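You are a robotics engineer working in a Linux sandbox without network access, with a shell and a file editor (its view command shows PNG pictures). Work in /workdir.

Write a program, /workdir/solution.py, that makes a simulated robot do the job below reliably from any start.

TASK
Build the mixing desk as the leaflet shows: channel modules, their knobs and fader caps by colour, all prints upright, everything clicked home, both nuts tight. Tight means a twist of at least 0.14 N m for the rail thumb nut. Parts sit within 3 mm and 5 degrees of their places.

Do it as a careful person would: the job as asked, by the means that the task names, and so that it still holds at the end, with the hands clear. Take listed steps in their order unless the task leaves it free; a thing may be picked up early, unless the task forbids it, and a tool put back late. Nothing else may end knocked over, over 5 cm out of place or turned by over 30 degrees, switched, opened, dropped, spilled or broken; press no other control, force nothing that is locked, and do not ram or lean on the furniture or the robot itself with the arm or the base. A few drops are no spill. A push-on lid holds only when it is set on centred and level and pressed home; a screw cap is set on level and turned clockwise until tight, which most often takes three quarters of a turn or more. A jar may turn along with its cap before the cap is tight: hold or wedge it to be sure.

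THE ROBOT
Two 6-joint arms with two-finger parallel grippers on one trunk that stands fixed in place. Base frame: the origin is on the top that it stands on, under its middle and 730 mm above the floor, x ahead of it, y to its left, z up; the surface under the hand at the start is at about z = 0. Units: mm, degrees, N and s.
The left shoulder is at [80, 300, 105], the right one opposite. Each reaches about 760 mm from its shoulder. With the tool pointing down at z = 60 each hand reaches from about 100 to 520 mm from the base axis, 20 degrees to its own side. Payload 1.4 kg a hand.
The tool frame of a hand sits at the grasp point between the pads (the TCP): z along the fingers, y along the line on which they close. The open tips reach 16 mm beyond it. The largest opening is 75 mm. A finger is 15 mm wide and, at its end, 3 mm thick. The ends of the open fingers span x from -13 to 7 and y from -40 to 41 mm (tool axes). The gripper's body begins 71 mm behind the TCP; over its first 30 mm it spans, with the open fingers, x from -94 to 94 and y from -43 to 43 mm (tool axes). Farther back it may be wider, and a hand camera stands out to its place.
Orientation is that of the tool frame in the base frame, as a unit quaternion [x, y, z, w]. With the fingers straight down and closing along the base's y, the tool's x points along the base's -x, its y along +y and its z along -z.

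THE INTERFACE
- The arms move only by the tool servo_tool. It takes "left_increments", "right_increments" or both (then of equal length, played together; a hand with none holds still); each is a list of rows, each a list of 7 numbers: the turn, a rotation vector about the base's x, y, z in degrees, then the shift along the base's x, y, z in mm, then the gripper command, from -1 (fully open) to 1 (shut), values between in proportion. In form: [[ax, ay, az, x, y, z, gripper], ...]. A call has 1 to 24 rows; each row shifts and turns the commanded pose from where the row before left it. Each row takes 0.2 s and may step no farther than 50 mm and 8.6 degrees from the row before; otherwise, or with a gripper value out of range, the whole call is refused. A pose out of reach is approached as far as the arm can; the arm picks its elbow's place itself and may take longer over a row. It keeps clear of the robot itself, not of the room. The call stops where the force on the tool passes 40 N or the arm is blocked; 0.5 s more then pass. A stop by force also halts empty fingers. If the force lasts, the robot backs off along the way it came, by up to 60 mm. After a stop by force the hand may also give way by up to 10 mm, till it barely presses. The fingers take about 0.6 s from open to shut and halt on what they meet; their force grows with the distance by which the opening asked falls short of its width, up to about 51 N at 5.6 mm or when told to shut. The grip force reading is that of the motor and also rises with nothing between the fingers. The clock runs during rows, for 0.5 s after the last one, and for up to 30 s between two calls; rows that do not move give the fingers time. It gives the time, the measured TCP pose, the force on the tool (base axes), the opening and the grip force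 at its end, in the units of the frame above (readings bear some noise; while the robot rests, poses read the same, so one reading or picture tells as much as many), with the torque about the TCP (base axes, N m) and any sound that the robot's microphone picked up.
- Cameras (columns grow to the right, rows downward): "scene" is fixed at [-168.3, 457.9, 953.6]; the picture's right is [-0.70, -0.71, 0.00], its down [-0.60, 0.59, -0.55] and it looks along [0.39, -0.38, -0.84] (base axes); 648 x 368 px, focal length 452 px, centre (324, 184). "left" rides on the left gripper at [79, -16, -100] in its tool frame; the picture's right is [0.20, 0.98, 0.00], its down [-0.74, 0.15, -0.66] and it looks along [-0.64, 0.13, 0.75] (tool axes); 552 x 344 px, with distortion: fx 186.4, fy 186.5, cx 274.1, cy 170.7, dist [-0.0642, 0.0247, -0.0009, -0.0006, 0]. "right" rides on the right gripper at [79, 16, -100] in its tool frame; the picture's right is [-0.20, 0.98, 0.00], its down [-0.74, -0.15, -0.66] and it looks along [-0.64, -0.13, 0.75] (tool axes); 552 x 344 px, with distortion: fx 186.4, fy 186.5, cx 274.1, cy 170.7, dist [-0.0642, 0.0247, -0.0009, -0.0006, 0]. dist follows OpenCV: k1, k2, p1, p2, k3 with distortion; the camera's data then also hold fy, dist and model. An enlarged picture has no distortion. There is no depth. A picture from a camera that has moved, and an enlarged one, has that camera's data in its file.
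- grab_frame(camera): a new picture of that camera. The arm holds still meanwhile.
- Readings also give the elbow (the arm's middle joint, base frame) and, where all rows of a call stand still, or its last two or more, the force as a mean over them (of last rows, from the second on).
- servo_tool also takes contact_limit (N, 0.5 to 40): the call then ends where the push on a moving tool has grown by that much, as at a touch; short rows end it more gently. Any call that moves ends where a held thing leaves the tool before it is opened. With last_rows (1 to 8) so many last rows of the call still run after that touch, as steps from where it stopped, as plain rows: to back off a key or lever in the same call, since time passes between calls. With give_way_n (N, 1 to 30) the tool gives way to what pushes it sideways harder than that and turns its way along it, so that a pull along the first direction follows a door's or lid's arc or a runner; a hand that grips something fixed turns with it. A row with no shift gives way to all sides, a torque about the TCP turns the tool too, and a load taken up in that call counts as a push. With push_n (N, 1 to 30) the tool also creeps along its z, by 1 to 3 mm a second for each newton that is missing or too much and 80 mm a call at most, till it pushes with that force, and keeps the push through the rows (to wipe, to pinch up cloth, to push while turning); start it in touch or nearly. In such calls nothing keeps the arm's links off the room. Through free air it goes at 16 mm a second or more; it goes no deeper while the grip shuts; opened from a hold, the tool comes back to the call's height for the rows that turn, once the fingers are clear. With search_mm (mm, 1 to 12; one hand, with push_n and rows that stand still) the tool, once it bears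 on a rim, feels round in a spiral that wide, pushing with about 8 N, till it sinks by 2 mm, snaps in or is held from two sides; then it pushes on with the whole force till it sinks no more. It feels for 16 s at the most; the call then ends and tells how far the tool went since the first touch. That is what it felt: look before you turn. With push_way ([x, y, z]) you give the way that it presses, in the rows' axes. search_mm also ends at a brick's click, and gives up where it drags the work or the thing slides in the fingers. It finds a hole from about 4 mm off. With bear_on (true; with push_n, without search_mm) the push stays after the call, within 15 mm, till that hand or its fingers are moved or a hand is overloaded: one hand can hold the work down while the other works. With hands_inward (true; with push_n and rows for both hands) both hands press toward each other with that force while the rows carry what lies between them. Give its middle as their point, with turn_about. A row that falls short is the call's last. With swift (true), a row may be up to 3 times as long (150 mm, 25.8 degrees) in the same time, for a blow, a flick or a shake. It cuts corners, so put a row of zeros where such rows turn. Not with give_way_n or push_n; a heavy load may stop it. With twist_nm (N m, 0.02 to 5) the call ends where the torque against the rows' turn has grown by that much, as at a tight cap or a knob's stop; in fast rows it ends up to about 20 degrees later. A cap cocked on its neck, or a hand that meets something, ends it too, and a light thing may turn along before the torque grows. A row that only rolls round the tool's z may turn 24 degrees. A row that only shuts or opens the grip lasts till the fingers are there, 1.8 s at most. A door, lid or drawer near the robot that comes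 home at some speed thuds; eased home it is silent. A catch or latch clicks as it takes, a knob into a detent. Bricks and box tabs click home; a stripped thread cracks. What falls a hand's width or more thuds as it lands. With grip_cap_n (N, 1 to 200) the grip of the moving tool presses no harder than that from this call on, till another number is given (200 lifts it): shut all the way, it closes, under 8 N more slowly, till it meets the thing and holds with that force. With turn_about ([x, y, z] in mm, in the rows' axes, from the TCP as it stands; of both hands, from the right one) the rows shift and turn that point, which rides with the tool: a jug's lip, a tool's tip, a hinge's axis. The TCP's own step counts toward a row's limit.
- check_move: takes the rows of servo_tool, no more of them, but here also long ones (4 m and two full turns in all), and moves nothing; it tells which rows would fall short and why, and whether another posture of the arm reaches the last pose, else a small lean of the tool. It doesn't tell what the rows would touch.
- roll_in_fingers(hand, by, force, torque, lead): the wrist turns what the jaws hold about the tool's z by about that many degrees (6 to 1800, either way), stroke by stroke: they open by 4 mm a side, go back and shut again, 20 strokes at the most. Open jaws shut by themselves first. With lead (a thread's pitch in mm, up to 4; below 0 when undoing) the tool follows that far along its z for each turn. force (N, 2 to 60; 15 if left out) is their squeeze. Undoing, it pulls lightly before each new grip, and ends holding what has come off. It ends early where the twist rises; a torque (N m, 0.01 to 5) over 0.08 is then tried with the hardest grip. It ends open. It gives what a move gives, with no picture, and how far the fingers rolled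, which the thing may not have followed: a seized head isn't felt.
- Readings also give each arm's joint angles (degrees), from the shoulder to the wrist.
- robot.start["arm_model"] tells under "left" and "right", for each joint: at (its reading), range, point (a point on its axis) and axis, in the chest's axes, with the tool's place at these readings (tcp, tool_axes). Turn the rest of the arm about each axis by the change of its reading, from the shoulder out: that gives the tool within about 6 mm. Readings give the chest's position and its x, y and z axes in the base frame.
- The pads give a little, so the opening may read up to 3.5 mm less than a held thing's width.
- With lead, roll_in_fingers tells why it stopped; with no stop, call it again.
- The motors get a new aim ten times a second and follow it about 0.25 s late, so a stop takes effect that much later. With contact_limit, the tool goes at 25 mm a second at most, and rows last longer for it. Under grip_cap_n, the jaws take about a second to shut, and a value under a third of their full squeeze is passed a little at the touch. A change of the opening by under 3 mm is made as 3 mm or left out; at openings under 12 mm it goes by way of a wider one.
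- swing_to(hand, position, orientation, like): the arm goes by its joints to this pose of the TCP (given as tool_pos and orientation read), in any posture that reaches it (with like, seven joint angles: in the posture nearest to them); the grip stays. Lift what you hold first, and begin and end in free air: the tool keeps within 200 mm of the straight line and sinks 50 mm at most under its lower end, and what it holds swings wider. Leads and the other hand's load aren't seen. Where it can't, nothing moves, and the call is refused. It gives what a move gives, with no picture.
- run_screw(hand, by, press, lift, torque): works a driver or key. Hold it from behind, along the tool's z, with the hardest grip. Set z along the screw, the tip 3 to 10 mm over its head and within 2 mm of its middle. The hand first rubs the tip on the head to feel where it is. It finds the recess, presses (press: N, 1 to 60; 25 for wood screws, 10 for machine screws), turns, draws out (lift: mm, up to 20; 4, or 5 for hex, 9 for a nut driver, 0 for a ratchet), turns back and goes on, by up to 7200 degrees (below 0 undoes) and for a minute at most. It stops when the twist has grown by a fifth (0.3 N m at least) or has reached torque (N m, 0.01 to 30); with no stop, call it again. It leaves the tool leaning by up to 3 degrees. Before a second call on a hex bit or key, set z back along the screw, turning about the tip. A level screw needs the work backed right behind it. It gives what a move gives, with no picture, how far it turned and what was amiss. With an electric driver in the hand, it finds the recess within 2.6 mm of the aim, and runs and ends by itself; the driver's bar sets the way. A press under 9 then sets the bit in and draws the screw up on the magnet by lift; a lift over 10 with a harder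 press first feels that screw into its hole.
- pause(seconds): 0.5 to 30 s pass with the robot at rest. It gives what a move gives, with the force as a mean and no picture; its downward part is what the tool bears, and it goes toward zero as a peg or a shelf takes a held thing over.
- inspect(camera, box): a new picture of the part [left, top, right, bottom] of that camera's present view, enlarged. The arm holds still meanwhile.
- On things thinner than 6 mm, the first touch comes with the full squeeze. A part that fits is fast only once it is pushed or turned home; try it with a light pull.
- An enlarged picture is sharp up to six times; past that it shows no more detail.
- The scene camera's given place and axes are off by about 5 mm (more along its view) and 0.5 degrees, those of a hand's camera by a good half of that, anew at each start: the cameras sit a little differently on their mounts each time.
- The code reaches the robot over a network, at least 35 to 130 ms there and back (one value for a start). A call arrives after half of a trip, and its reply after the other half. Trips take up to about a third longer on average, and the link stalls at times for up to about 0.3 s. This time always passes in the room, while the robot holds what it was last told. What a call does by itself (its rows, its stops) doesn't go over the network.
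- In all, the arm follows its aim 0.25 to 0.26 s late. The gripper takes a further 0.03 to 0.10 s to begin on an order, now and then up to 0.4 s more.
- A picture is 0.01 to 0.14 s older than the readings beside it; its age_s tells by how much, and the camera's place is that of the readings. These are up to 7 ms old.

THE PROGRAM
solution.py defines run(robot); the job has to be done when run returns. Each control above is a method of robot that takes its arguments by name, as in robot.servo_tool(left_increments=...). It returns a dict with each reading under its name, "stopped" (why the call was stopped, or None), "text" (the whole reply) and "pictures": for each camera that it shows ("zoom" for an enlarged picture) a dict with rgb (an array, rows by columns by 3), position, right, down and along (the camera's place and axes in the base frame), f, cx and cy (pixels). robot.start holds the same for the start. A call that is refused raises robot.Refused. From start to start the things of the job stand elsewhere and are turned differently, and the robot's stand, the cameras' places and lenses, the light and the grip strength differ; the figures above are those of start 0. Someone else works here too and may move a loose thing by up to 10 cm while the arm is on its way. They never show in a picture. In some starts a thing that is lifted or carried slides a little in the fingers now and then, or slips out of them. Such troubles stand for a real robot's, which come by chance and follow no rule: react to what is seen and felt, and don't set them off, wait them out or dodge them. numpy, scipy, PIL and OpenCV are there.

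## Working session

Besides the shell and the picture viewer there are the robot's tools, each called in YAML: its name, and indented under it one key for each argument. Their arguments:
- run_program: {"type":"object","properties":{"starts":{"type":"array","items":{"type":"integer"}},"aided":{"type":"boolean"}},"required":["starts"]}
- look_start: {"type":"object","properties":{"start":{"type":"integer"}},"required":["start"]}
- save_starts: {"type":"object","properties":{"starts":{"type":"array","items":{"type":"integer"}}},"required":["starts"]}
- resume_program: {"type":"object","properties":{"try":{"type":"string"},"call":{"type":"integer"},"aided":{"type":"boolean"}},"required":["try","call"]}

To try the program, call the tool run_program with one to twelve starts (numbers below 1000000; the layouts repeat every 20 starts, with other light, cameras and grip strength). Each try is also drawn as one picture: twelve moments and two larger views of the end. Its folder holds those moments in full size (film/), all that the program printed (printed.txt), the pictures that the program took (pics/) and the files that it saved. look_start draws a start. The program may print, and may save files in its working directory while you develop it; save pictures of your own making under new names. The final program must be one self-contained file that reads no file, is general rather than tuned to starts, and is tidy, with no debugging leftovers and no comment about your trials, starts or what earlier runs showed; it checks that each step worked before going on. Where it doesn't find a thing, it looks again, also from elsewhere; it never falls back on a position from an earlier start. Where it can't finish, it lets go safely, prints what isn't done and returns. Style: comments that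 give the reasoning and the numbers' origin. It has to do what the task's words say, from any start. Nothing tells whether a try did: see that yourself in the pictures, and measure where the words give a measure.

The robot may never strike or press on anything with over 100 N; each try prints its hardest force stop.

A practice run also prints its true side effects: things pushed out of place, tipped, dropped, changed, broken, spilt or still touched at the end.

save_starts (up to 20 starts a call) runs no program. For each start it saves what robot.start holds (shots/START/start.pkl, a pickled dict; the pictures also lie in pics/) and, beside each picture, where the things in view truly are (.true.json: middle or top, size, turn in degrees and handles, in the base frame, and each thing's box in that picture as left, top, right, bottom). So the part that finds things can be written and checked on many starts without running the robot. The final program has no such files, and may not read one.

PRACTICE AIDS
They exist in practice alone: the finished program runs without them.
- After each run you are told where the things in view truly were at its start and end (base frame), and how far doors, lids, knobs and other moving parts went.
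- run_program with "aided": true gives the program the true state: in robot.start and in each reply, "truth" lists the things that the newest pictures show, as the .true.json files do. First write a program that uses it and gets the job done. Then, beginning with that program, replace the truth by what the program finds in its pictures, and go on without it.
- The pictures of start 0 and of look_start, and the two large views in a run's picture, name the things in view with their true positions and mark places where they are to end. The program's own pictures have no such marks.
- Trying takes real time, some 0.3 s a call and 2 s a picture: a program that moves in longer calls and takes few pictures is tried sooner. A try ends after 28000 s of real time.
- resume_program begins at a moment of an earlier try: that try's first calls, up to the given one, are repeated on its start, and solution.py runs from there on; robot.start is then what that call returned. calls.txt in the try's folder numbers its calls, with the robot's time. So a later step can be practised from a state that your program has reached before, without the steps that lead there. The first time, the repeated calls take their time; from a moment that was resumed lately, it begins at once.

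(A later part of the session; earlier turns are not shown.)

run_program:
  starts: [81,86,88,91,93,94,97,98,83,84,95,89]
  aided: true

```text
start 81: the program ran to its end; ended at 2792 s after 1877 calls; force stops 0; side effects: none; picture: runs/028_start81/film.png
truly, at the start (base frame, mm): module clamp rail middle [145.0, -44.0, 10.0], turned -80.0 degrees; red channel module middle [429.0, 246.0, 34.0], turned -90.0 degrees; red channel knob middle [228.0, -273.0, 19.0], turned 116.0 degrees; red fader cap middle [199.0, 68.0, 14.0], turned -101.0 degrees; green channel module middle [429.0, 307.0, 34.0], turned -90.0 degrees; yellow channel module middle [429.0, 124.0, 34.0], turned -90.0 degrees; green fader cap middle [198.0, 205.0, 14.0], turned 124.0 degrees; yellow fader cap middle [237.0, 294.0, 18.0], turned 124.0 degrees; blue channel module middle [429.0, 185.0, 34.0], turned -90.0 degrees; blue channel knob middle [273.0, -360.0, 19.0], turned -90.0 degrees; blue fader cap middle [254.0, 230.0, 18.0], turned 15.0 degrees; yellow channel knob middle [268.0, -391.0, 19.0], turned 6.0 degrees; rail thumb nut middle [403.0, -275.0, 18.0], turned -90.0 degrees; rail thumb nut middle [403.0, -335.0, 18.0], turned -90.0 degrees; level meter module middle [521.0, -320.0, 27.0], turned 66.0 degrees; plug-in battery pack middle [212.0, -416.0, 29.0], turned 112.0 degrees
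truly, at the end (base frame, mm): module clamp rail middle [415.0, -40.0, 66.0], turned -90.0 degrees; red channel module middle [354.0, 37.0, 59.0], turned -90.0 degrees; red fader cap middle [315.0, 37.0, 77.0], turned 90.0 degrees; yellow channel module middle [355.0, -15.0, 59.0], turned -90.0 degrees; yellow fader cap middle [316.0, -15.0, 77.0], turned 90.0 degrees; blue channel module middle [354.0, -119.0, 59.0], turned -90.0 degrees; blue channel knob middle [377.0, -119.0, 78.0], turned -12.0 degrees; rail thumb nut middle [416.0, -93.0, 83.0], turned 42.0 degrees; level meter module middle [450.0, -180.0, 54.0], turned -90.0 degrees; plug-in battery pack middle [464.0, -45.0, 56.0], turned -90.0 degrees; stub aerial middle [403.0, -395.0, 59.0], turned -90.0 degrees; large master knob middle [338.0, -365.0, 20.0], turned -90.0 degrees; direct box middle [-346.0, -618.0, 18.0], turned 177.0 degrees
battery: stopped in row 6 (right hand): the held thing left the tool; the commanded pose is now the measured o
master knob: it is not to be found
master knob: it is not to be found
master knob: it is not to be found
TIME CAP

start 86: the program ran to its end; ended at 2521 s after 1518 calls; force stops 0; side effects: none; picture: runs/028_start86/film.png
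truly, at the start (base frame, mm): module clamp rail middle [162.0, -61.0, 16.0], turned -43.0 degrees; red channel module middle [429.0, 246.0, 34.0], turned -90.0 degrees; green channel module middle [429.0, 307.0, 34.0], turned -90.0 degrees; yellow channel module middle [429.0, 124.0, 34.0], turned -90.0 degrees; green fader cap middle [319.0, 187.0, 18.0], turned 85.0 degrees; yellow fader cap middle [319.0, 322.0, 18.0], turned 51.0 degrees; blue channel module middle [429.0, 185.0, 34.0], turned -90.0 degrees; blue fader cap middle [256.0, 249.0, 18.0], turned -27.0 degrees; rail thumb nut middle [429.0, -272.0, 18.0], turned -176.0 degrees; rail thumb nut middle [426.0, -361.0, 18.0], turned 29.0 degrees; level meter module middle [496.0, -275.0, 29.0], turned -55.0 degrees; plug-in battery pack middle [557.0, -390.0, 29.0], turned -65.0 degrees; stub aerial middle [403.0, -395.0, 59.0], turned -90.0 degrees; headphone level knob middle [359.0, -287.0, 19.0], turned 0.0 degrees; large master knob middle [351.0, -359.0, 20.0], turned -118.0 degrees; mixing desk case middle [378.0, -75.0, 50.0], turned -90.0 degrees
truly, at the end (base frame, mm): module clamp rail middle [416.0, -40.0, 66.0], turned -90.0 degrees; red channel module middle [354.0, 37.0, 59.0], turned -90.0 degrees; red channel knob middle [377.0, 37.0, 78.0], turned -151.0 degrees; red fader cap middle [315.0, 37.0, 77.0], turned 88.0 degrees; green channel module middle [354.0, -67.0, 59.0], turned -90.0 degrees; yellow channel module middle [354.0, -15.0, 59.0], turned -90.0 degrees; green channel knob middle [377.0, -67.0, 78.0], turned 7.0 degrees; green fader cap middle [315.0, -67.0, 77.0], turned -91.0 degrees; yellow fader cap middle [316.0, -15.0, 77.0], turned 91.0 degrees; blue channel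 module middle [354.0, -119.0, 59.0], turned -90.0 degrees; blue fader cap middle [315.0, -119.0, 77.0], turned -90.0 degrees; yellow channel knob middle [378.0, -15.0, 78.0], turned 18.0 degrees; rail thumb nut middle [416.0, 11.0, 83.0], turned -41.0 degrees; rail thumb nut middle [416.0, -93.0, 83.0], turned -70.0 degrees; level meter module middle [450.0, -180.0, 54.0], turned -90.0 degrees; plug-in battery pack middle [464.0, -44.0, 56.0], turned -90.0 degrees
red fader cap: it is no longer where it was
aerial: it does not go in
aerial: it is not to be seen between the fingers
The desk is built.

start 88: the program ran to its end; ended at 1615 s after 1167 calls; force stops 0; side effects: none; picture: runs/028_start88/film.png
truly, at the start (base frame, mm): module clamp rail middle [179.0, -20.0, 10.0], turned 89.0 degrees; red channel module middle [429.0, 246.0, 34.0], turned -90.0 degrees; red channel knob middle [299.0, -307.0, 19.0], turned 109.0 degrees; red fader cap middle [211.0, 148.0, 18.0], turned -174.0 degrees; green channel module middle [421.0, 331.0, 27.0], turned 67.0 degrees; yellow channel module middle [429.0, 124.0, 34.0], turned -90.0 degrees; green channel knob middle [227.0, -210.0, 19.0], turned 117.0 degrees; green fader cap middle [220.0, 202.0, 18.0], turned -130.0 degrees; yellow fader cap middle [257.0, 320.0, 18.0], turned 175.0 degrees; blue channel module middle [429.0, 185.0, 34.0], turned -90.0 degrees; blue channel knob middle [224.0, -327.0, 19.0], turned 48.0 degrees; yellow channel knob middle [193.0, -388.0, 9.0], turned 91.0 degrees; rail thumb nut middle [403.0, -275.0, 18.0], turned -90.0 degrees; rail thumb nut middle [432.0, -326.0, 18.0], turned -94.0 degrees; level meter module middle [483.0, -283.0, 29.0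], turned -90.0 degrees; plug-in battery pack middle [477.0, -356.0, 30.0], turned -91.0 degrees
truly, at the end (base frame, mm): module clamp rail middle [416.0, -40.0, 66.0], turned 90.0 degrees; red channel module middle [354.0, 37.0, 59.0], turned -90.0 degrees; red channel knob middle [377.0, 37.0, 78.0], turned 170.0 degrees; red fader cap middle [315.0, 37.0, 77.0], turned -90.0 degrees; green channel module middle [354.0, -67.0, 59.0], turned -90.0 degrees; yellow channel module middle [355.0, -15.0, 59.0], turned -90.0 degrees; green channel knob middle [377.0, -67.0, 78.0], turned -37.0 degrees; green fader cap middle [315.0, -67.0, 77.0], turned 89.0 degrees; yellow fader cap middle [316.0, -15.0, 77.0], turned 89.0 degrees; blue channel module middle [354.0, -119.0, 59.0], turned -90.0 degrees; blue channel knob middle [377.0, -119.0, 78.0], turned -74.0 degrees; blue fader cap middle [315.0, -119.0, 77.0], turned 90.0 degrees; yellow channel knob middle [378.0, -15.0, 78.0], turned 122.0 degrees; rail thumb nut middle [416.0, 11.0, 83.0], turned -2.0 degrees; rail thumb nut middle [416.0, -93.0, 83.0], turned -92.0 degrees; level meter module middle [450.0, -180.0, 54.0], turned -90.0 degrees
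aerial: it does not go in
The desk is built.

start 91: the program ran to its end; ended at 1337 s after 953 calls; force stops 0; side effects: none; picture: runs/028_start91/film.png
truly, at the start (base frame, mm): module clamp rail middle [101.0, 62.0, 10.0], turned 91.0 degrees; red channel module middle [379.0, 346.0, 34.0], turned -90.0 degrees; red channel knob middle [223.0, -213.0, 19.0], turned -90.0 degrees; red fader cap middle [214.0, 218.0, 18.0], turned 177.0 degrees; green channel module middle [379.0, 407.0, 34.0], turned -90.0 degrees; yellow channel module middle [379.0, 224.0, 34.0], turned -90.0 degrees; green fader cap middle [199.0, 271.0, 18.0], turned 21.0 degrees; yellow fader cap middle [257.0, 384.0, 18.0], turned 39.0 degrees; blue channel module middle [379.0, 285.0, 34.0], turned -90.0 degrees; blue channel knob middle [207.0, -258.0, 19.0], turned 10.0 degrees; blue fader cap middle [197.0, 355.0, 18.0], turned -100.0 degrees; yellow channel knob middle [222.0, -352.0, 9.0], turned 5.0 degrees; rail thumb nut middle [377.0, -163.0, 18.0], turned -122.0 degrees; rail thumb nut middle [353.0, -235.0, 18.0], turned -90.0 degrees; level meter module middle [433.0, -183.0, 29.0], turned -90.0 degrees; plug-in battery pack middle [498.0, -264.0, 29.0], turned 96.0 degrees
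truly, at the end (base frame, mm): module clamp rail middle [367.0, 60.0, 66.0], turned 90.0 degrees; red channel module middle [304.0, 137.0, 59.0], turned -90.0 degrees; red channel knob middle [327.0, 137.0, 78.0], turned -166.0 degrees; red fader cap middle [265.0, 137.0, 77.0], turned 90.0 degrees; green channel module middle [304.0, 33.0, 59.0], turned -90.0 degrees; yellow channel module middle [305.0, 85.0, 59.0], turned -90.0 degrees; green channel knob middle [327.0, 33.0, 78.0], turned 49.0 degrees; green fader cap middle [265.0, 33.0, 77.0], turned 90.0 degrees; blue channel module middle [305.0, -19.0, 59.0], turned -90.0 degrees; blue channel knob middle [328.0, -19.0, 78.0], turned 110.0 degrees; blue fader cap middle [266.0, -19.0, 77.0], turned 90.0 degrees; yellow channel knob middle [328.0, 85.0, 78.0], turned 47.0 degrees; rail thumb nut middle [366.0, 7.0, 83.0], turned 108.0 degrees; rail thumb nut middle [366.0, 111.0, 83.0], turned 104.0 degrees; level meter module middle [400.0, -80.0, 54.0], turned -90.0 degrees; plug-in battery pack middle [414.0, 56.0, 56.0], turned -90.0 degrees
blue module: it is no longer where it was
The desk is built.

start 93: the program ran to its end; ended at 1661 s after 1156 calls; force stops 0; side effects: none; picture: runs/028_start93/film.png
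truly, at the start (base frame, mm): module clamp rail middle [183.0, 52.0, 17.0], turned 59.0 degrees; red channel module middle [429.0, 346.0, 34.0], turned -90.0 degrees; red channel knob middle [262.0, -219.0, 19.0], turned -86.0 degrees; red fader cap middle [281.0, 229.0, 18.0], turned -146.0 degrees; green channel module middle [429.0, 407.0, 34.0], turned -90.0 degrees; yellow channel module middle [429.0, 224.0, 34.0], turned -90.0 degrees; green fader cap middle [239.0, 263.0, 18.0], turned 121.0 degrees; yellow fader cap middle [190.0, 370.0, 8.0], turned 163.0 degrees; blue channel module middle [429.0, 285.0, 34.0], turned -90.0 degrees; blue channel knob middle [236.0, -257.0, 19.0], turned 134.0 degrees; blue fader cap middle [240.0, 316.0, 18.0], turned -39.0 degrees; yellow channel knob middle [245.0, -295.0, 19.0], turned 100.0 degrees; rail thumb nut middle [423.0, -161.0, 18.0], turned -57.0 degrees; rail thumb nut middle [446.0, -246.0, 18.0], turned 179.0 degrees; level meter module middle [533.0, -196.0, 27.0], turned -179.0 degrees; plug-in battery pack middle [542.0, -351.0, 16.0], turned -176.0 degrees
truly, at the end (base frame, mm): module clamp rail middle [415.0, 59.0, 66.0], turned 90.0 degrees; red channel module middle [353.0, 137.0, 59.0], turned -90.0 degrees; red channel knob middle [377.0, 137.0, 78.0], turned -106.0 degrees; red fader cap middle [315.0, 137.0, 77.0], turned 90.0 degrees; green channel module middle [354.0, 33.0, 59.0], turned -90.0 degrees; yellow channel module middle [354.0, 85.0, 59.0], turned -90.0 degrees; green channel knob middle [377.0, 33.0, 78.0], turned 46.0 degrees; green fader cap middle [315.0, 33.0, 77.0], turned 91.0 degrees; yellow fader cap middle [315.0, 85.0, 77.0], turned 89.0 degrees; blue channel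 module middle [353.0, -19.0, 59.0], turned -90.0 degrees; blue channel knob middle [377.0, -19.0, 78.0], turned 144.0 degrees; blue fader cap middle [315.0, -19.0, 77.0], turned -90.0 degrees; yellow channel knob middle [377.0, 85.0, 78.0], turned 94.0 degrees; rail thumb nut middle [416.0, 7.0, 83.0], turned -168.0 degrees; rail thumb nut middle [416.0, 111.0, 83.0], turned 0.0 degrees; level meter module middle [451.0, -80.0, 54.0], turned -90.0 degrees
right nut: it is no longer where it was
green fader cap: stopped in row 6 (left hand): the held thing left the tool; the commanded pose is now the mea
battery: stopped in row 21 (right hand): the held thing left the tool; the commanded pose is now the measured 
battery: it does not go in
The desk is built.

start 94: the program ran to its end; ended at 1697 s after 1411 calls; force stops 0; side effects: none; picture: runs/028_start94/film.png
truly, at the start (base frame, mm): module clamp rail middle [174.0, -44.0, 10.0], turned 87.0 degrees; red channel module middle [429.0, 46.0, 34.0], turned -90.0 degrees; red channel knob middle [273.0, -513.0, 19.0], turned -90.0 degrees; red fader cap middle [304.0, -66.0, 18.0], turned 179.0 degrees; green channel module middle [429.0, 107.0, 34.0], turned -90.0 degrees; yellow channel module middle [429.0, -76.0, 34.0], turned -90.0 degrees; green channel knob middle [234.0, -486.0, 19.0], turned 59.0 degrees; green fader cap middle [270.0, -12.0, 18.0], turned 157.0 degrees; yellow fader cap middle [317.0, 84.0, 18.0], turned 176.0 degrees; blue channel module middle [429.0, -15.0, 34.0], turned -90.0 degrees; blue channel knob middle [221.0, -532.0, 19.0], turned -149.0 degrees; blue fader cap middle [253.0, 68.0, 18.0], turned 45.0 degrees; rail thumb nut middle [431.0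, -453.0, 18.0], turned -161.0 degrees; rail thumb nut middle [403.0, -535.0, 18.0], turned -90.0 degrees; level meter module middle [557.0, -508.0, 27.0], turned -5.0 degrees; plug-in battery pack middle [518.0, -614.0, 29.0], turned 73.0 degrees
truly, at the end (base frame, mm): module clamp rail middle [416.0, -240.0, 66.0], turned 90.0 degrees; red channel module middle [353.0, -163.0, 59.0], turned -90.0 degrees; red channel knob middle [377.0, -163.0, 78.0], turned 113.0 degrees; red fader cap middle [315.0, -163.0, 77.0], turned 90.0 degrees; green channel module middle [353.0, -267.0, 59.0], turned -90.0 degrees; yellow channel module middle [353.0, -215.0, 59.0], turned -90.0 degrees; green channel knob middle [377.0, -267.0, 78.0], turned -85.0 degrees; green fader cap middle [315.0, -267.0, 77.0], turned 91.0 degrees; yellow fader cap middle [314.0, -215.0, 77.0], turned 90.0 degrees; blue channel module middle [354.0, -319.0, 59.0], turned -90.0 degrees; blue channel knob middle [377.0, -319.0, 78.0], turned 69.0 degrees; blue fader cap middle [315.0, -319.0, 77.0], turned -90.0 degrees; yellow channel knob middle [376.0, -215.0, 78.0], turned 25.0 degrees; rail thumb nut middle [416.0, -293.0, 83.0], turned 37.0 degrees; rail thumb nut middle [416.0, -189.0, 83.0], turned 88.0 degrees; level meter module middle [450.0, -380.0, 54.0], turned -90.0 degrees
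red module: it does not go in
green module: it does not go in
right nut: stopped in row 4 (right hand): the held thing left the tool; the commanded pose is now the measured
The desk is built.

start 97: the program ran to its end; ended at 3074 s after 1943 calls; force stops 0; side effects: none; picture: runs/028_start97/film.png
truly, at the start (base frame, mm): module clamp rail middle [132.0, 22.0, 16.0], turned 73.0 degrees; red channel module middle [379.0, 396.0, 34.0], turned -90.0 degrees; red channel knob middle [179.0, -184.0, 19.0], turned 78.0 degrees; green channel module middle [379.0, 457.0, 34.0], turned -90.0 degrees; yellow channel module middle [379.0, 274.0, 34.0], turned -90.0 degrees; green channel knob middle [210.0, -136.0, 19.0], turned 8.0 degrees; green fader cap middle [217.0, 329.0, 18.0], turned 131.0 degrees; blue channel module middle [379.0, 335.0, 34.0], turned -90.0 degrees; blue channel knob middle [223.0, -210.0, 19.0], turned -90.0 degrees; yellow channel knob middle [245.0, -294.0, 9.0], turned -76.0 degrees; rail thumb nut middle [374.0, -144.0, 18.0], turned -105.0 degrees; rail thumb nut middle [343.0, -203.0, 18.0], turned 41.0 degrees; level meter module middle [433.0, -133.0, 29.0], turned -90.0 degrees; plug-in battery pack middle [515.0, -272.0, 29.0], turned 31.0 degrees; stub aerial middle [353.0, -245.0, 59.0], turned -90.0 degrees; headphone level knob middle [292.0, -168.0, 19.0], turned 132.0 degrees
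truly, at the end (base frame, mm): module clamp rail middle [365.0, 110.0, 66.0], turned 90.0 degrees; red channel module middle [304.0, 187.0, 59.0], turned -90.0 degrees; red channel knob middle [327.0, 187.0, 78.0], turned 84.0 degrees; red fader cap middle [143.0, 314.0, 8.0], turned -61.0 degrees; green channel module middle [304.0, 83.0, 59.0], turned -90.0 degrees; yellow channel module middle [304.0, 135.0, 59.0], turned -90.0 degrees; green channel knob middle [327.0, 83.0, 78.0], turned -140.0 degrees; green fader cap middle [265.0, 83.0, 77.0], turned 90.0 degrees; yellow fader cap middle [265.0, 135.0, 77.0], turned -90.0 degrees; blue channel module middle [304.0, 31.0, 59.0], turned -90.0 degrees; blue channel knob middle [327.0, 31.0, 78.0], turned -38.0 degrees; blue fader cap middle [265.0, 31.0, 77.0], turned 90.0 degrees; yellow channel knob middle [327.0, 135.0, 78.0], turned -157.0 degrees; rail thumb nut middle [366.0, 161.0, 83.0], turned 33.0 degrees; rail thumb nut middle [366.0, 57.0, 83.0], turned -80.0 degrees; level meter module middle [400.0, -30.0, 54.0], turned -90.0 degrees
red fader cap: no hand can get at it
red fader cap: no hand can get at it
red fader cap: no hand can get at it
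red fader cap: no hand can get at it
red fader cap: no hand can get at it
red fader cap: no hand can get at it
red fader cap: no hand can get at it
red fader cap: no hand can get at it
SKIP red fader cap
yellow fader cap: stopped in row 11 (left hand): the held thing left the tool; the commanded pose is now the m
battery: stopped in row 4 (right hand): the held thing left the tool; the commanded pose is now the measured o
battery: it is not to be seen between the fingers
aerial: it does not go in
aerial: it is not to be found
aerial: it is not to be found
aerial: it is not to be found
aerial: it is not to be found
TIME CAP

start 98: the program ran to its end; ended at 1358 s after 1002 calls; force stops 0; side effects: none; picture: runs/028_start98/film.png
truly, at the start (base frame, mm): module clamp rail middle [177.0, 30.0, 17.0], turned 58.0 degrees; red channel module middle [429.0, 246.0, 34.0], turned -90.0 degrees; red channel knob middle [273.0, -313.0, 19.0], turned -90.0 degrees; red fader cap middle [200.0, 145.0, 14.0], turned -135.0 degrees; green channel module middle [429.0, 307.0, 34.0], turned -90.0 degrees; yellow channel module middle [429.0, 124.0, 34.0], turned -90.0 degrees; green channel knob middle [225.0, -236.0, 19.0], turned -67.0 degrees; green fader cap middle [241.0, 198.0, 18.0], turned 178.0 degrees; yellow fader cap middle [227.0, 311.0, 18.0], turned 50.0 degrees; blue channel module middle [429.0, 185.0, 34.0], turned -90.0 degrees; blue channel knob middle [238.0, -353.0, 19.0], turned -72.0 degrees; blue fader cap middle [258.0, 242.0, 18.0], turned -54.0 degrees; yellow channel knob middle [273.0, -407.0, 19.0], turned -90.0 degrees; rail thumb nut middle [431.0, -278.0, 18.0], turned 159.0 degrees; rail thumb nut middle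 [439.0, -387.0, 18.0], turned 110.0 degrees; level meter module middle [483.0, -283.0, 29.0], turned -90.0 degrees
truly, at the end (base frame, mm): module clamp rail middle [416.0, -40.0, 66.0], turned -90.0 degrees; red channel module middle [354.0, 37.0, 59.0], turned -90.0 degrees; red channel knob middle [377.0, 37.0, 78.0], turned 139.0 degrees; red fader cap middle [315.0, 37.0, 77.0], turned 90.0 degrees; green channel module middle [354.0, -67.0, 59.0], turned -90.0 degrees; yellow channel module middle [354.0, -15.0, 59.0], turned -90.0 degrees; green channel knob middle [377.0, -67.0, 78.0], turned -18.0 degrees; green fader cap middle [315.0, -67.0, 77.0], turned -90.0 degrees; yellow fader cap middle [315.0, -15.0, 77.0], turned 91.0 degrees; blue channel module middle [354.0, -119.0, 59.0], turned -90.0 degrees; blue channel knob middle [377.0, -119.0, 78.0], turned -19.0 degrees; blue fader cap middle [315.0, -119.0, 77.0], turned 90.0 degrees; yellow channel knob middle [377.0, -15.0, 78.0], turned 168.0 degrees; rail thumb nut middle [416.0, 11.0, 83.0], turned 9.0 degrees; rail thumb nut middle [416.0, -93.0, 83.0], turned -81.0 degrees; level meter module middle [450.0, -180.0, 54.0], turned -90.0 degrees
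blue module: it is no longer where it was
The desk is built.

start 83: the program ran to its end; ended at 1906 s after 1422 calls; force stops 0; side effects: none; picture: runs/028_start83/film.png
truly, at the start (base frame, mm): module clamp rail middle [139.0, -91.0, 10.0], turned -69.0 degrees; red channel module middle [429.0, 246.0, 34.0], turned -90.0 degrees; red channel knob middle [273.0, -313.0, 19.0], turned -90.0 degrees; red fader cap middle [271.0, 114.0, 18.0], turned -17.0 degrees; green channel module middle [406.0, 335.0, 26.0], turned 90.0 degrees; yellow channel module middle [429.0, 124.0, 34.0], turned -90.0 degrees; green fader cap middle [316.0, 174.0, 18.0], turned 153.0 degrees; yellow fader cap middle [293.0, 307.0, 18.0], turned -95.0 degrees; blue channel module middle [429.0, 185.0, 34.0], turned -90.0 degrees; blue channel knob middle [189.0, -354.0, 9.0], turned 90.0 degrees; blue fader cap middle [233.0, 289.0, 18.0], turned -107.0 degrees; yellow channel knob middle [213.0, -411.0, 19.0], turned 47.0 degrees; rail thumb nut middle [403.0, -275.0, 18.0], turned -90.0 degrees; rail thumb nut middle [403.0, -335.0, 18.0], turned -90.0 degrees; level meter module middle [483.0, -283.0, 29.0], turned -90.0 degrees; plug-in battery pack middle [468.0, -354.0, 30.0], turned -156.0 degrees
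truly, at the end (base frame, mm): module clamp rail middle [416.0, -40.0, 66.0], turned -90.0 degrees; red channel module middle [354.0, 37.0, 59.0], turned -90.0 degrees; red channel knob middle [377.0, 37.0, 78.0], turned -171.0 degrees; red fader cap middle [315.0, 37.0, 77.0], turned -91.0 degrees; green channel module middle [353.0, -67.0, 59.0], turned -90.0 degrees; yellow channel module middle [355.0, -15.0, 59.0], turned -90.0 degrees; green channel knob middle [377.0, -67.0, 78.0], turned -75.0 degrees; green fader cap middle [315.0, -67.0, 77.0], turned -90.0 degrees; yellow fader cap middle [316.0, -15.0, 77.0], turned -90.0 degrees; blue channel module middle [354.0, -119.0, 59.0], turned -90.0 degrees; blue channel knob middle [377.0, -119.0, 78.0], turned 17.0 degrees; blue fader cap middle [315.0, -119.0, 77.0], turned 90.0 degrees; yellow channel knob middle [378.0, -15.0, 78.0], turned 14.0 degrees; rail thumb nut middle [416.0, 11.0, 83.0], turned 20.0 degrees; rail thumb nut middle [416.0, -93.0, 83.0], turned -129.0 degrees; level meter module middle [450.0, -180.0, 54.0], turned -90.0 degrees
green module: it is not between the fingers as it should be
blue module: stopped in row 5 (left hand): the held thing left the tool; the commanded pose is now the measure
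blue fader cap: it is no longer where it was
aerial: it does not go in
The desk is built.

start 84: the program ran to its end; ended at 1421 s after 955 calls; force stops 0; side effects: none; picture: runs/028_start84/film.png
truly, at the start (base frame, mm): module clamp rail middle [171.0, 12.0, 9.0], turned 77.0 degrees; red channel module middle [429.0, 346.0, 34.0], turned -90.0 degrees; red channel knob middle [248.0, -195.0, 19.0], turned 155.0 degrees; red fader cap middle [193.0, 178.0, 8.0], turned -108.0 degrees; green channel module middle [429.0, 407.0, 34.0], turned -90.0 degrees; yellow channel module middle [429.0, 224.0, 34.0], turned -90.0 degrees; green channel knob middle [166.0, -165.0, 9.0], turned 117.0 degrees; green fader cap middle [219.0, 239.0, 18.0], turned 40.0 degrees; yellow fader cap middle [221.0, 407.0, 18.0], turned 133.0 degrees; blue channel module middle [429.0, 285.0, 34.0], turned -90.0 degrees; blue channel knob middle [197.0, -248.0, 9.0], turned -170.0 degrees; yellow channel knob middle [207.0, -339.0, 9.0], turned 155.0 degrees; rail thumb nut middle [403.0, -175.0, 18.0], turned -90.0 degrees; rail thumb nut middle [438.0, -238.0, 18.0], turned -120.0 degrees; level meter module middle [483.0, -183.0, 29.0], turned -90.0 degrees; plug-in battery pack middle [538.0, -264.0, 29.0], turned 98.0 degrees
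truly, at the end (base frame, mm): module clamp rail middle [416.0, 60.0, 66.0], turned -90.0 degrees; red channel module middle [355.0, 137.0, 59.0], turned -90.0 degrees; red channel knob middle [378.0, 137.0, 78.0], turned 59.0 degrees; red fader cap middle [316.0, 137.0, 77.0], turned -90.0 degrees; green channel module middle [354.0, 33.0, 59.0], turned -90.0 degrees; yellow channel module middle [355.0, 85.0, 59.0], turned -90.0 degrees; green channel knob middle [377.0, 33.0, 78.0], turned 105.0 degrees; green fader cap middle [315.0, 33.0, 77.0], turned -90.0 degrees; yellow fader cap middle [316.0, 85.0, 77.0], turned 90.0 degrees; blue channel module middle [355.0, -19.0, 59.0], turned -90.0 degrees; blue channel knob middle [378.0, -19.0, 78.0], turned 119.0 degrees; blue fader cap middle [316.0, -19.0, 77.0], turned -90.0 degrees; yellow channel knob middle [378.0, 85.0, 78.0], turned 174.0 degrees; rail thumb nut middle [416.0, 111.0, 83.0], turned 21.0 degrees; rail thumb nut middle [416.0, 7.0, 83.0], turned 34.0 degrees; level meter module middle [451.0, -80.0, 54.0], turned -90.0 degrees
right nut: it is no longer where it was
The desk is built.

start 95: the program ran to its end; ended at 2800 s after 1340 calls; force stops 0; side effects: none; picture: runs/028_start95/film.png
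truly, at the start (base frame, mm): module clamp rail middle [194.0, -40.0, 17.0], turned -105.0 degrees; red channel module middle [429.0, 246.0, 34.0], turned -90.0 degrees; red channel knob middle [237.0, -290.0, 19.0], turned 31.0 degrees; red fader cap middle [224.0, 85.0, 18.0], turned 64.0 degrees; green channel module middle [429.0, 307.0, 34.0], turned -90.0 degrees; yellow channel module middle [429.0, 124.0, 34.0], turned -90.0 degrees; green channel knob middle [273.0, -266.0, 19.0], turned -90.0 degrees; green fader cap middle [277.0, 185.0, 18.0], turned -152.0 degrees; yellow fader cap middle [262.0, 283.0, 18.0], turned -94.0 degrees; blue channel module middle [429.0, 185.0, 34.0], turned -90.0 degrees; blue channel knob middle [282.0, -354.0, 19.0], turned -88.0 degrees; blue fader cap middle [225.0, 232.0, 18.0], turned -4.0 degrees; yellow channel knob middle [283.0, -439.0, 9.0], turned 40.0 degrees; rail thumb nut middle [384.0, -294.0, 18.0], turned -144.0 degrees; rail thumb nut middle [428.0, -327.0, 18.0], turned 129.0 degrees; level meter module middle [483.0, -283.0, 29.0], turned -90.0 degrees
truly, at the end (base frame, mm): module clamp rail middle [416.0, -40.0, 65.0], turned -90.0 degrees; red channel module middle [354.0, 37.0, 59.0], turned -90.0 degrees; red channel knob middle [377.0, 37.0, 78.0], turned -68.0 degrees; red fader cap middle [315.0, 37.0, 77.0], turned -90.0 degrees; green channel module middle [354.0, -67.0, 59.0], turned -90.0 degrees; yellow channel module middle [354.0, -15.0, 59.0], turned -90.0 degrees; green channel knob middle [377.0, -67.0, 78.0], turned 146.0 degrees; green fader cap middle [315.0, -67.0, 77.0], turned 90.0 degrees; yellow fader cap middle [315.0, -15.0, 77.0], turned 90.0 degrees; blue channel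 module middle [433.0, 96.0, 29.0], turned -90.0 degrees; blue channel knob middle [282.0, -354.0, 19.0], turned -88.0 degrees; blue fader cap middle [225.0, 232.0, 18.0], turned -4.0 degrees; yellow channel knob middle [377.0, -15.0, 78.0], turned -75.0 degrees; rail thumb nut middle [416.0, 11.0, 83.0], turned 44.0 degrees; rail thumb nut middle [416.0, -93.0, 83.0], turned 136.0 degrees; level meter module middle [393.0, -279.0, 25.0], turned -85.0 degrees
blue module: stopped in row 6 (left hand): the held thing left the tool; the commanded pose is now the measure
blue module: no hand can get at it
blue module: no hand can get at it
blue module: no hand can get at it
blue module: no hand can get at it
blue module: no hand can get at it
blue module: no hand can get at it
blue module: no hand can get at it
SKIP blue module
yellow knob: it is no longer where it was
battery: the desk is not where it was
meter: it is no longer where it was
meter: it is not to be found
TIME CAP

start 89: the program ran to its end; ended at 1303 s after 910 calls; force stops 0; side effects: none; picture: runs/028_start89/film.png
truly, at the start (base frame, mm): module clamp rail middle [193.0, 60.0, 10.0], turned -87.0 degrees; red channel module middle [429.0, 446.0, 34.0], turned -90.0 degrees; red channel knob middle [193.0, -121.0, 9.0], turned 94.0 degrees; red fader cap middle [322.0, 308.0, 18.0], turned 113.0 degrees; green channel module middle [407.0, 544.0, 25.0], turned 90.0 degrees; yellow channel module middle [429.0, 324.0, 34.0], turned -90.0 degrees; green channel knob middle [260.0, -51.0, 19.0], turned -67.0 degrees; green fader cap middle [308.0, 394.0, 18.0], turned -21.0 degrees; blue channel module middle [429.0, 385.0, 34.0], turned -90.0 degrees; blue channel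 knob middle [228.0, -149.0, 19.0], turned 101.0 degrees; blue fader cap middle [229.0, 415.0, 18.0], turned 38.0 degrees; yellow channel knob middle [239.0, -198.0, 19.0], turned -88.0 degrees; rail thumb nut middle [403.0, -75.0, 18.0], turned -90.0 degrees; rail thumb nut middle [380.0, -115.0, 18.0], turned -83.0 degrees; level meter module middle [483.0, -83.0, 29.0], turned -90.0 degrees; plug-in battery pack middle [558.0, -136.0, 29.0], turned 130.0 degrees
truly, at the end (base frame, mm): module clamp rail middle [415.0, 160.0, 66.0], turned 90.0 degrees; red channel module middle [354.0, 237.0, 59.0], turned -90.0 degrees; red channel knob middle [377.0, 237.0, 78.0], turned -93.0 degrees; red fader cap middle [315.0, 237.0, 77.0], turned -90.0 degrees; green channel module middle [354.0, 133.0, 59.0], turned -90.0 degrees; yellow channel module middle [354.0, 185.0, 59.0], turned -90.0 degrees; green channel knob middle [377.0, 133.0, 78.0], turned 115.0 degrees; green fader cap middle [315.0, 133.0, 77.0], turned -90.0 degrees; yellow fader cap middle [315.0, 185.0, 77.0], turned -91.0 degrees; blue channel module middle [354.0, 81.0, 59.0], turned -90.0 degrees; blue channel knob middle [377.0, 81.0, 78.0], turned 123.0 degrees; blue fader cap middle [315.0, 81.0, 77.0], turned 91.0 degrees; yellow channel knob middle [377.0, 185.0, 78.0], turned 96.0 degrees; rail thumb nut middle [416.0, 211.0, 83.0], turned 74.0 degrees; rail thumb nut middle [416.0, 107.0, 83.0], turned 117.0 degrees; level meter module middle [451.0, 20.0, 54.0], turned -90.0 degrees
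The desk is built.
```

```bash
cd /workdir; ls; wc -l src/*; cat header.txt; cat solution.py; cat dev/whole.py; cat dev/tracer.py
```

```text
bak_025
bak_026
bak_027
dev
header.txt
old
pics
runs
shots
solution.py
src
start0
tools
view
   223 src/10_geometry.py
   150 src/20_shapes.py
   273 src/30_vision.py
    74 src/35_room.py
   360 src/40_arm.py
   277 src/45_parts.py
   254 src/50_bench.py
   207 src/55_blobs.py
   196 src/60_planner.py
   423 src/70_job.py
  2437 total
"""Builds the mixing desk in the leaflet's order.

The arms' readings are off by millimetres and degrees, and the seats forgive
about one millimetre. So the desk itself serves as a calibration target: all is
placed in its frame (its top is z = 0), and each part is lined up with its seat
by pictures that show both at once, then felt in and pushed till it clicks.

Parts are found by fitting models of them to the edges in the hand cameras'
pictures. One that lies so that no hold leads to its seat is put down on the way
and taken anew. Lengths are in mm, angles in degrees and forces in N.
"""
import sys;sys.path.insert(0,'/workdir/dev')
from tracer import *
def run(robot): trial(robot)
import sys;sys.path.insert(0,'/workdir/dev')
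from tracer import *
def run(robot): trial(robot)
"""dev layer: log what the job does"""
from hook import *
def wrap(cls,name,after=None,before=None):
    f=getattr(cls,name)
    def g(s,*a,**k):
        if before: before(s,*a,**k)
        r=f(s,*a,**k)
        if after: after(s,r,*a,**k)
        return r
    setattr(cls,name,g)
def tilt(T): return round(float(angle_between(T[:3,2],Z)),1)
def htilt(T): return None if T is None else round(float(angle_between(T[:3,2],-Z)))
r1=lambda x:np.round(x,1)
wrap(Part,'study',lambda s,r,v,f:log('study',s.name,getattr(v,'n',0),r,r1(s.middle),'tilt',tilt(s.T),'ev',s.evidence.round()))
wrap(Planner,'choose',lambda s,r,p,w:log('choose',p.name,r.arm.name,'cost',r1(r.cost),'lean',htilt(r.tool),'w',r1(r.width),'hold',r1(place(inv(p.T)@r.tool)),htilt(inv(p.T)@r.tool)))
def _fl(s,r,p,v):
    c=apply(s.held,p.shape.centre);s._v=v
    log('  load',v.n,f'f{v.focal[0]:.0f} {r[0].score:.2f} {r[0].length:.0f}',r1(step_of(r[0].T@inv(s.held),c)),f'| {r[1].score:.2f} {r[1].length:.0f}',r1(step_of(r[1].T@inv(s.held),c)) if r[1].score>r[0].score+.05 else '',s.arm.opening)
    pickle.dump(('load',v.n,p.name,s.held,s.doubt,s.arm.tool),LOADS);LOADS.flush()
LOADS=open('loads.pkl','ab')
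wrap(Job,'fit_load',_fl)
_lal=Job.look_at_load
def lal(s,p):
    h=s.held;_lal(s,p);st=step_of(s.held@inv(h),apply(h,p.shape.centre))
    if norm(st[3:])>2.5 or norm(st[:3])>6: log('  SLID',p.name,r1(st),'up',r1(s.arm.tool[2,:3]))
Job.look_at_load=lal
wrap(Job,'look_at_desk',lambda s,r,a,v:log('  desk',v.n,f'{r.score:.2f} {r.length:.0f}',r1(step_of(r.T,place(a.tool)))))
TRUE={'battery':'plug-in battery pack','meter':'level meter module','phones knob':'headphone level knob','aerial':'stub aerial','rail':'module clamp rail'}
def true_name(p): return TRUE.get(p.name) or p.name.replace(' knob',' channel knob').replace(' module',' channel module')
START=int(os.getcwd().split('start')[-1]) if 'start' in os.getcwd() else 0
def _loc(s,T,p):
    tr=[t for t in getattr(s._v,'truth',None) or [] if t['name']==true_name(p)];err=''
    if tr:
        mid=(p.shape.corners.min(0)+p.shape.corners.max(0))/2
        err='err '+str(r1(apply(T,mid)-apply(inv(desk_true(START)),tr[0]['centre'])))+f" t{tr[0]['tilt']}"
    log('  at',r1(place(T)-place(p.seat)),'tilt',r1(swing(Z,T[:3,2])[:2]),'yaw %.1f'%((rotvec(T@inv(p.seat))[2]+90)%180-90) if len(p.feet)>1 else '','F',s.arm.force.round(),err)
wrap(Job,'locate',_loc)
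def rows(name):
    f=getattr(Job,name)
    def g(s,*a,**k):
        rows=[];arm=s.arm;play=arm.play;t0=place(arm.tool)
        def p(*a,**k): play(*a,**k);rows.append(f'{(place(arm.tool)-t0)[2]:.1f}:{arm.force[2]:.0f}')
        arm.play=p
        try: f(s,*a,**k)
        finally:
            del arm.play
            if rows: log('  '+name,s.clicked,*rows,'side',r1(place(arm.tool)-t0)[:2],'F',arm.force[:2].round())
    setattr(Job,name,g)
for name in ('touch','press','draw_out'): rows(name)
_cd=Bench.check_desk
def cd(s):
    d=s.desk;_cd(s);log('CHECK desk',r1(step_of(s.desk@inv(d),place(d))))
Bench.check_desk=cd
wrap(Job,'seat',before=lambda s,p,t:log('SEAT',p.name,'lean',htilt(t),'q',s.arm.joints(t).round()))
wrap(Job,'seat',lambda s,r,p,t:p.push and log('HOME',p.name,'click'))
wrap(Job,'put_down',before=lambda s,p,t:log('PUT',p.name,'lean',htilt(t),'at',r1(place(t@s.held)),'tilt',tilt(t@s.held)))
wrap(Job,'find_on_desk',lambda s,r,a,p:log('  on desk',p.name,f'{r.score:.2f}',r1(place(r.T)-place(p.seat)),'tilt',tilt(r.T)))
wrap(Job,'near_seat',lambda s,r,a,p,*k:log('HOME',p.name,r))
wrap(Job,'stroke',lambda s,r,p:log('STROKE',r[0].name,len(r[1]),'lean',htilt(r[1][0])))
wrap(Job,'wind',lambda s,r,a,p:log('  wind',r,'step',np.argmin(norm(p-a.q)),len(p),'T',a.torque[2],'F',r1(a.force),'open',a.opening))
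_ti=Job.tighten
def ti(s,p):
    _ti(s,p)
    if p.name=='right nut' and RECHECK:
        l=[x for x in s.parts if x.name=='left nut'][0];log('RECHECK');
        with contextlib.suppress(Setback): _ti(s,l)
        l.done=l.seated=True
RECHECK=True
Job.tighten=ti
def _go(s,p,w):
    s.arms[0].play([s.arms[0].aim],rest=0);snapshot(s,p.name)
wrap(Job,'fit_part',before=_go)
def _print(*a): log('PRINT',*a);print(*[str(x)[:110] for x in a])
core.print=_print
def snapshot(job,tag):
    d=dict(n=Proxy.n,arms=[{k:v for k,v in a.__dict__.items() if k not in('robot',)} for a in job.arms],parts=[{k:getattr(p,k) for k in('T','doubt','evidence','seated','done','last_seen','bearings','layovers','seat','likely')} for p in job.parts],
           job={k:getattr(job,k) for k in('width','doubt','held','clicks','lifted','desk')},arm=job.arm and job.arm.name)
    os.makedirs('s',exist_ok=True);pickle.dump(d,open(f's/{Proxy.n:04d}.pkl','wb'));log('snapshot',Proxy.n,tag)
def restore(robot,path):
    d=pickle.load(open(path,'rb'));start=robot.start
    class Rb: Refused=robot.Refused
    Rb.start=pickle.load(open(f"/workdir/shots/{int(path.split('start')[1].split('/')[0])%20}/start.pkl",'rb'))
    job=Job(Rb);px=Proxy(robot);Proxy.n=d['n']
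    for a,x in zip(job.arms,d['arms']): a.__dict__.update(x);a.robot=px
    for p,x in zip(job.parts,d['parts']): p.__dict__.update(x)
    job.__dict__.update(d['job']);job.arm=d['arm'] and job.arms[d['arm']=='right'];job.furnish();return job

wrap(Scout,'survey',before=lambda s,w,c,*a:log('SURVEY',len(w),w[0].name,r1(c)))
wrap(Scout,'clashes',lambda s,r,p:r and log('clash',p.name))
class Cap_(BaseException): pass
def trial(robot,cap=5000,goes=8,job=None):
    """whole job, but parts that keep failing are skipped and the real time is capped"""
    def check(s,*a,**k):
        if time.time()-T0>cap and not s.arm: raise Cap_()
    wrap(Bench,'go',before=check);wrap(Job,'fit_part',before=check)
    whole=Job.assemble;core.GOES=goes
    def assemble(s):
        while True:
            try: return whole(s)
            except Setback as e:
                p=[p for p in s.parts if not p.done][0];_print('SKIP',p.name);p.done=True
                for o in s.parts:
                    if isinstance(p,Module) and o.tone==p.tone or isinstance(p,Rail) and isinstance(o,Nut): o.done=True
    Job.assemble=assemble
    try: core.run(Proxy(robot)) if job is None else job.assemble()
    except Cap_: _print('TIME CAP')
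```

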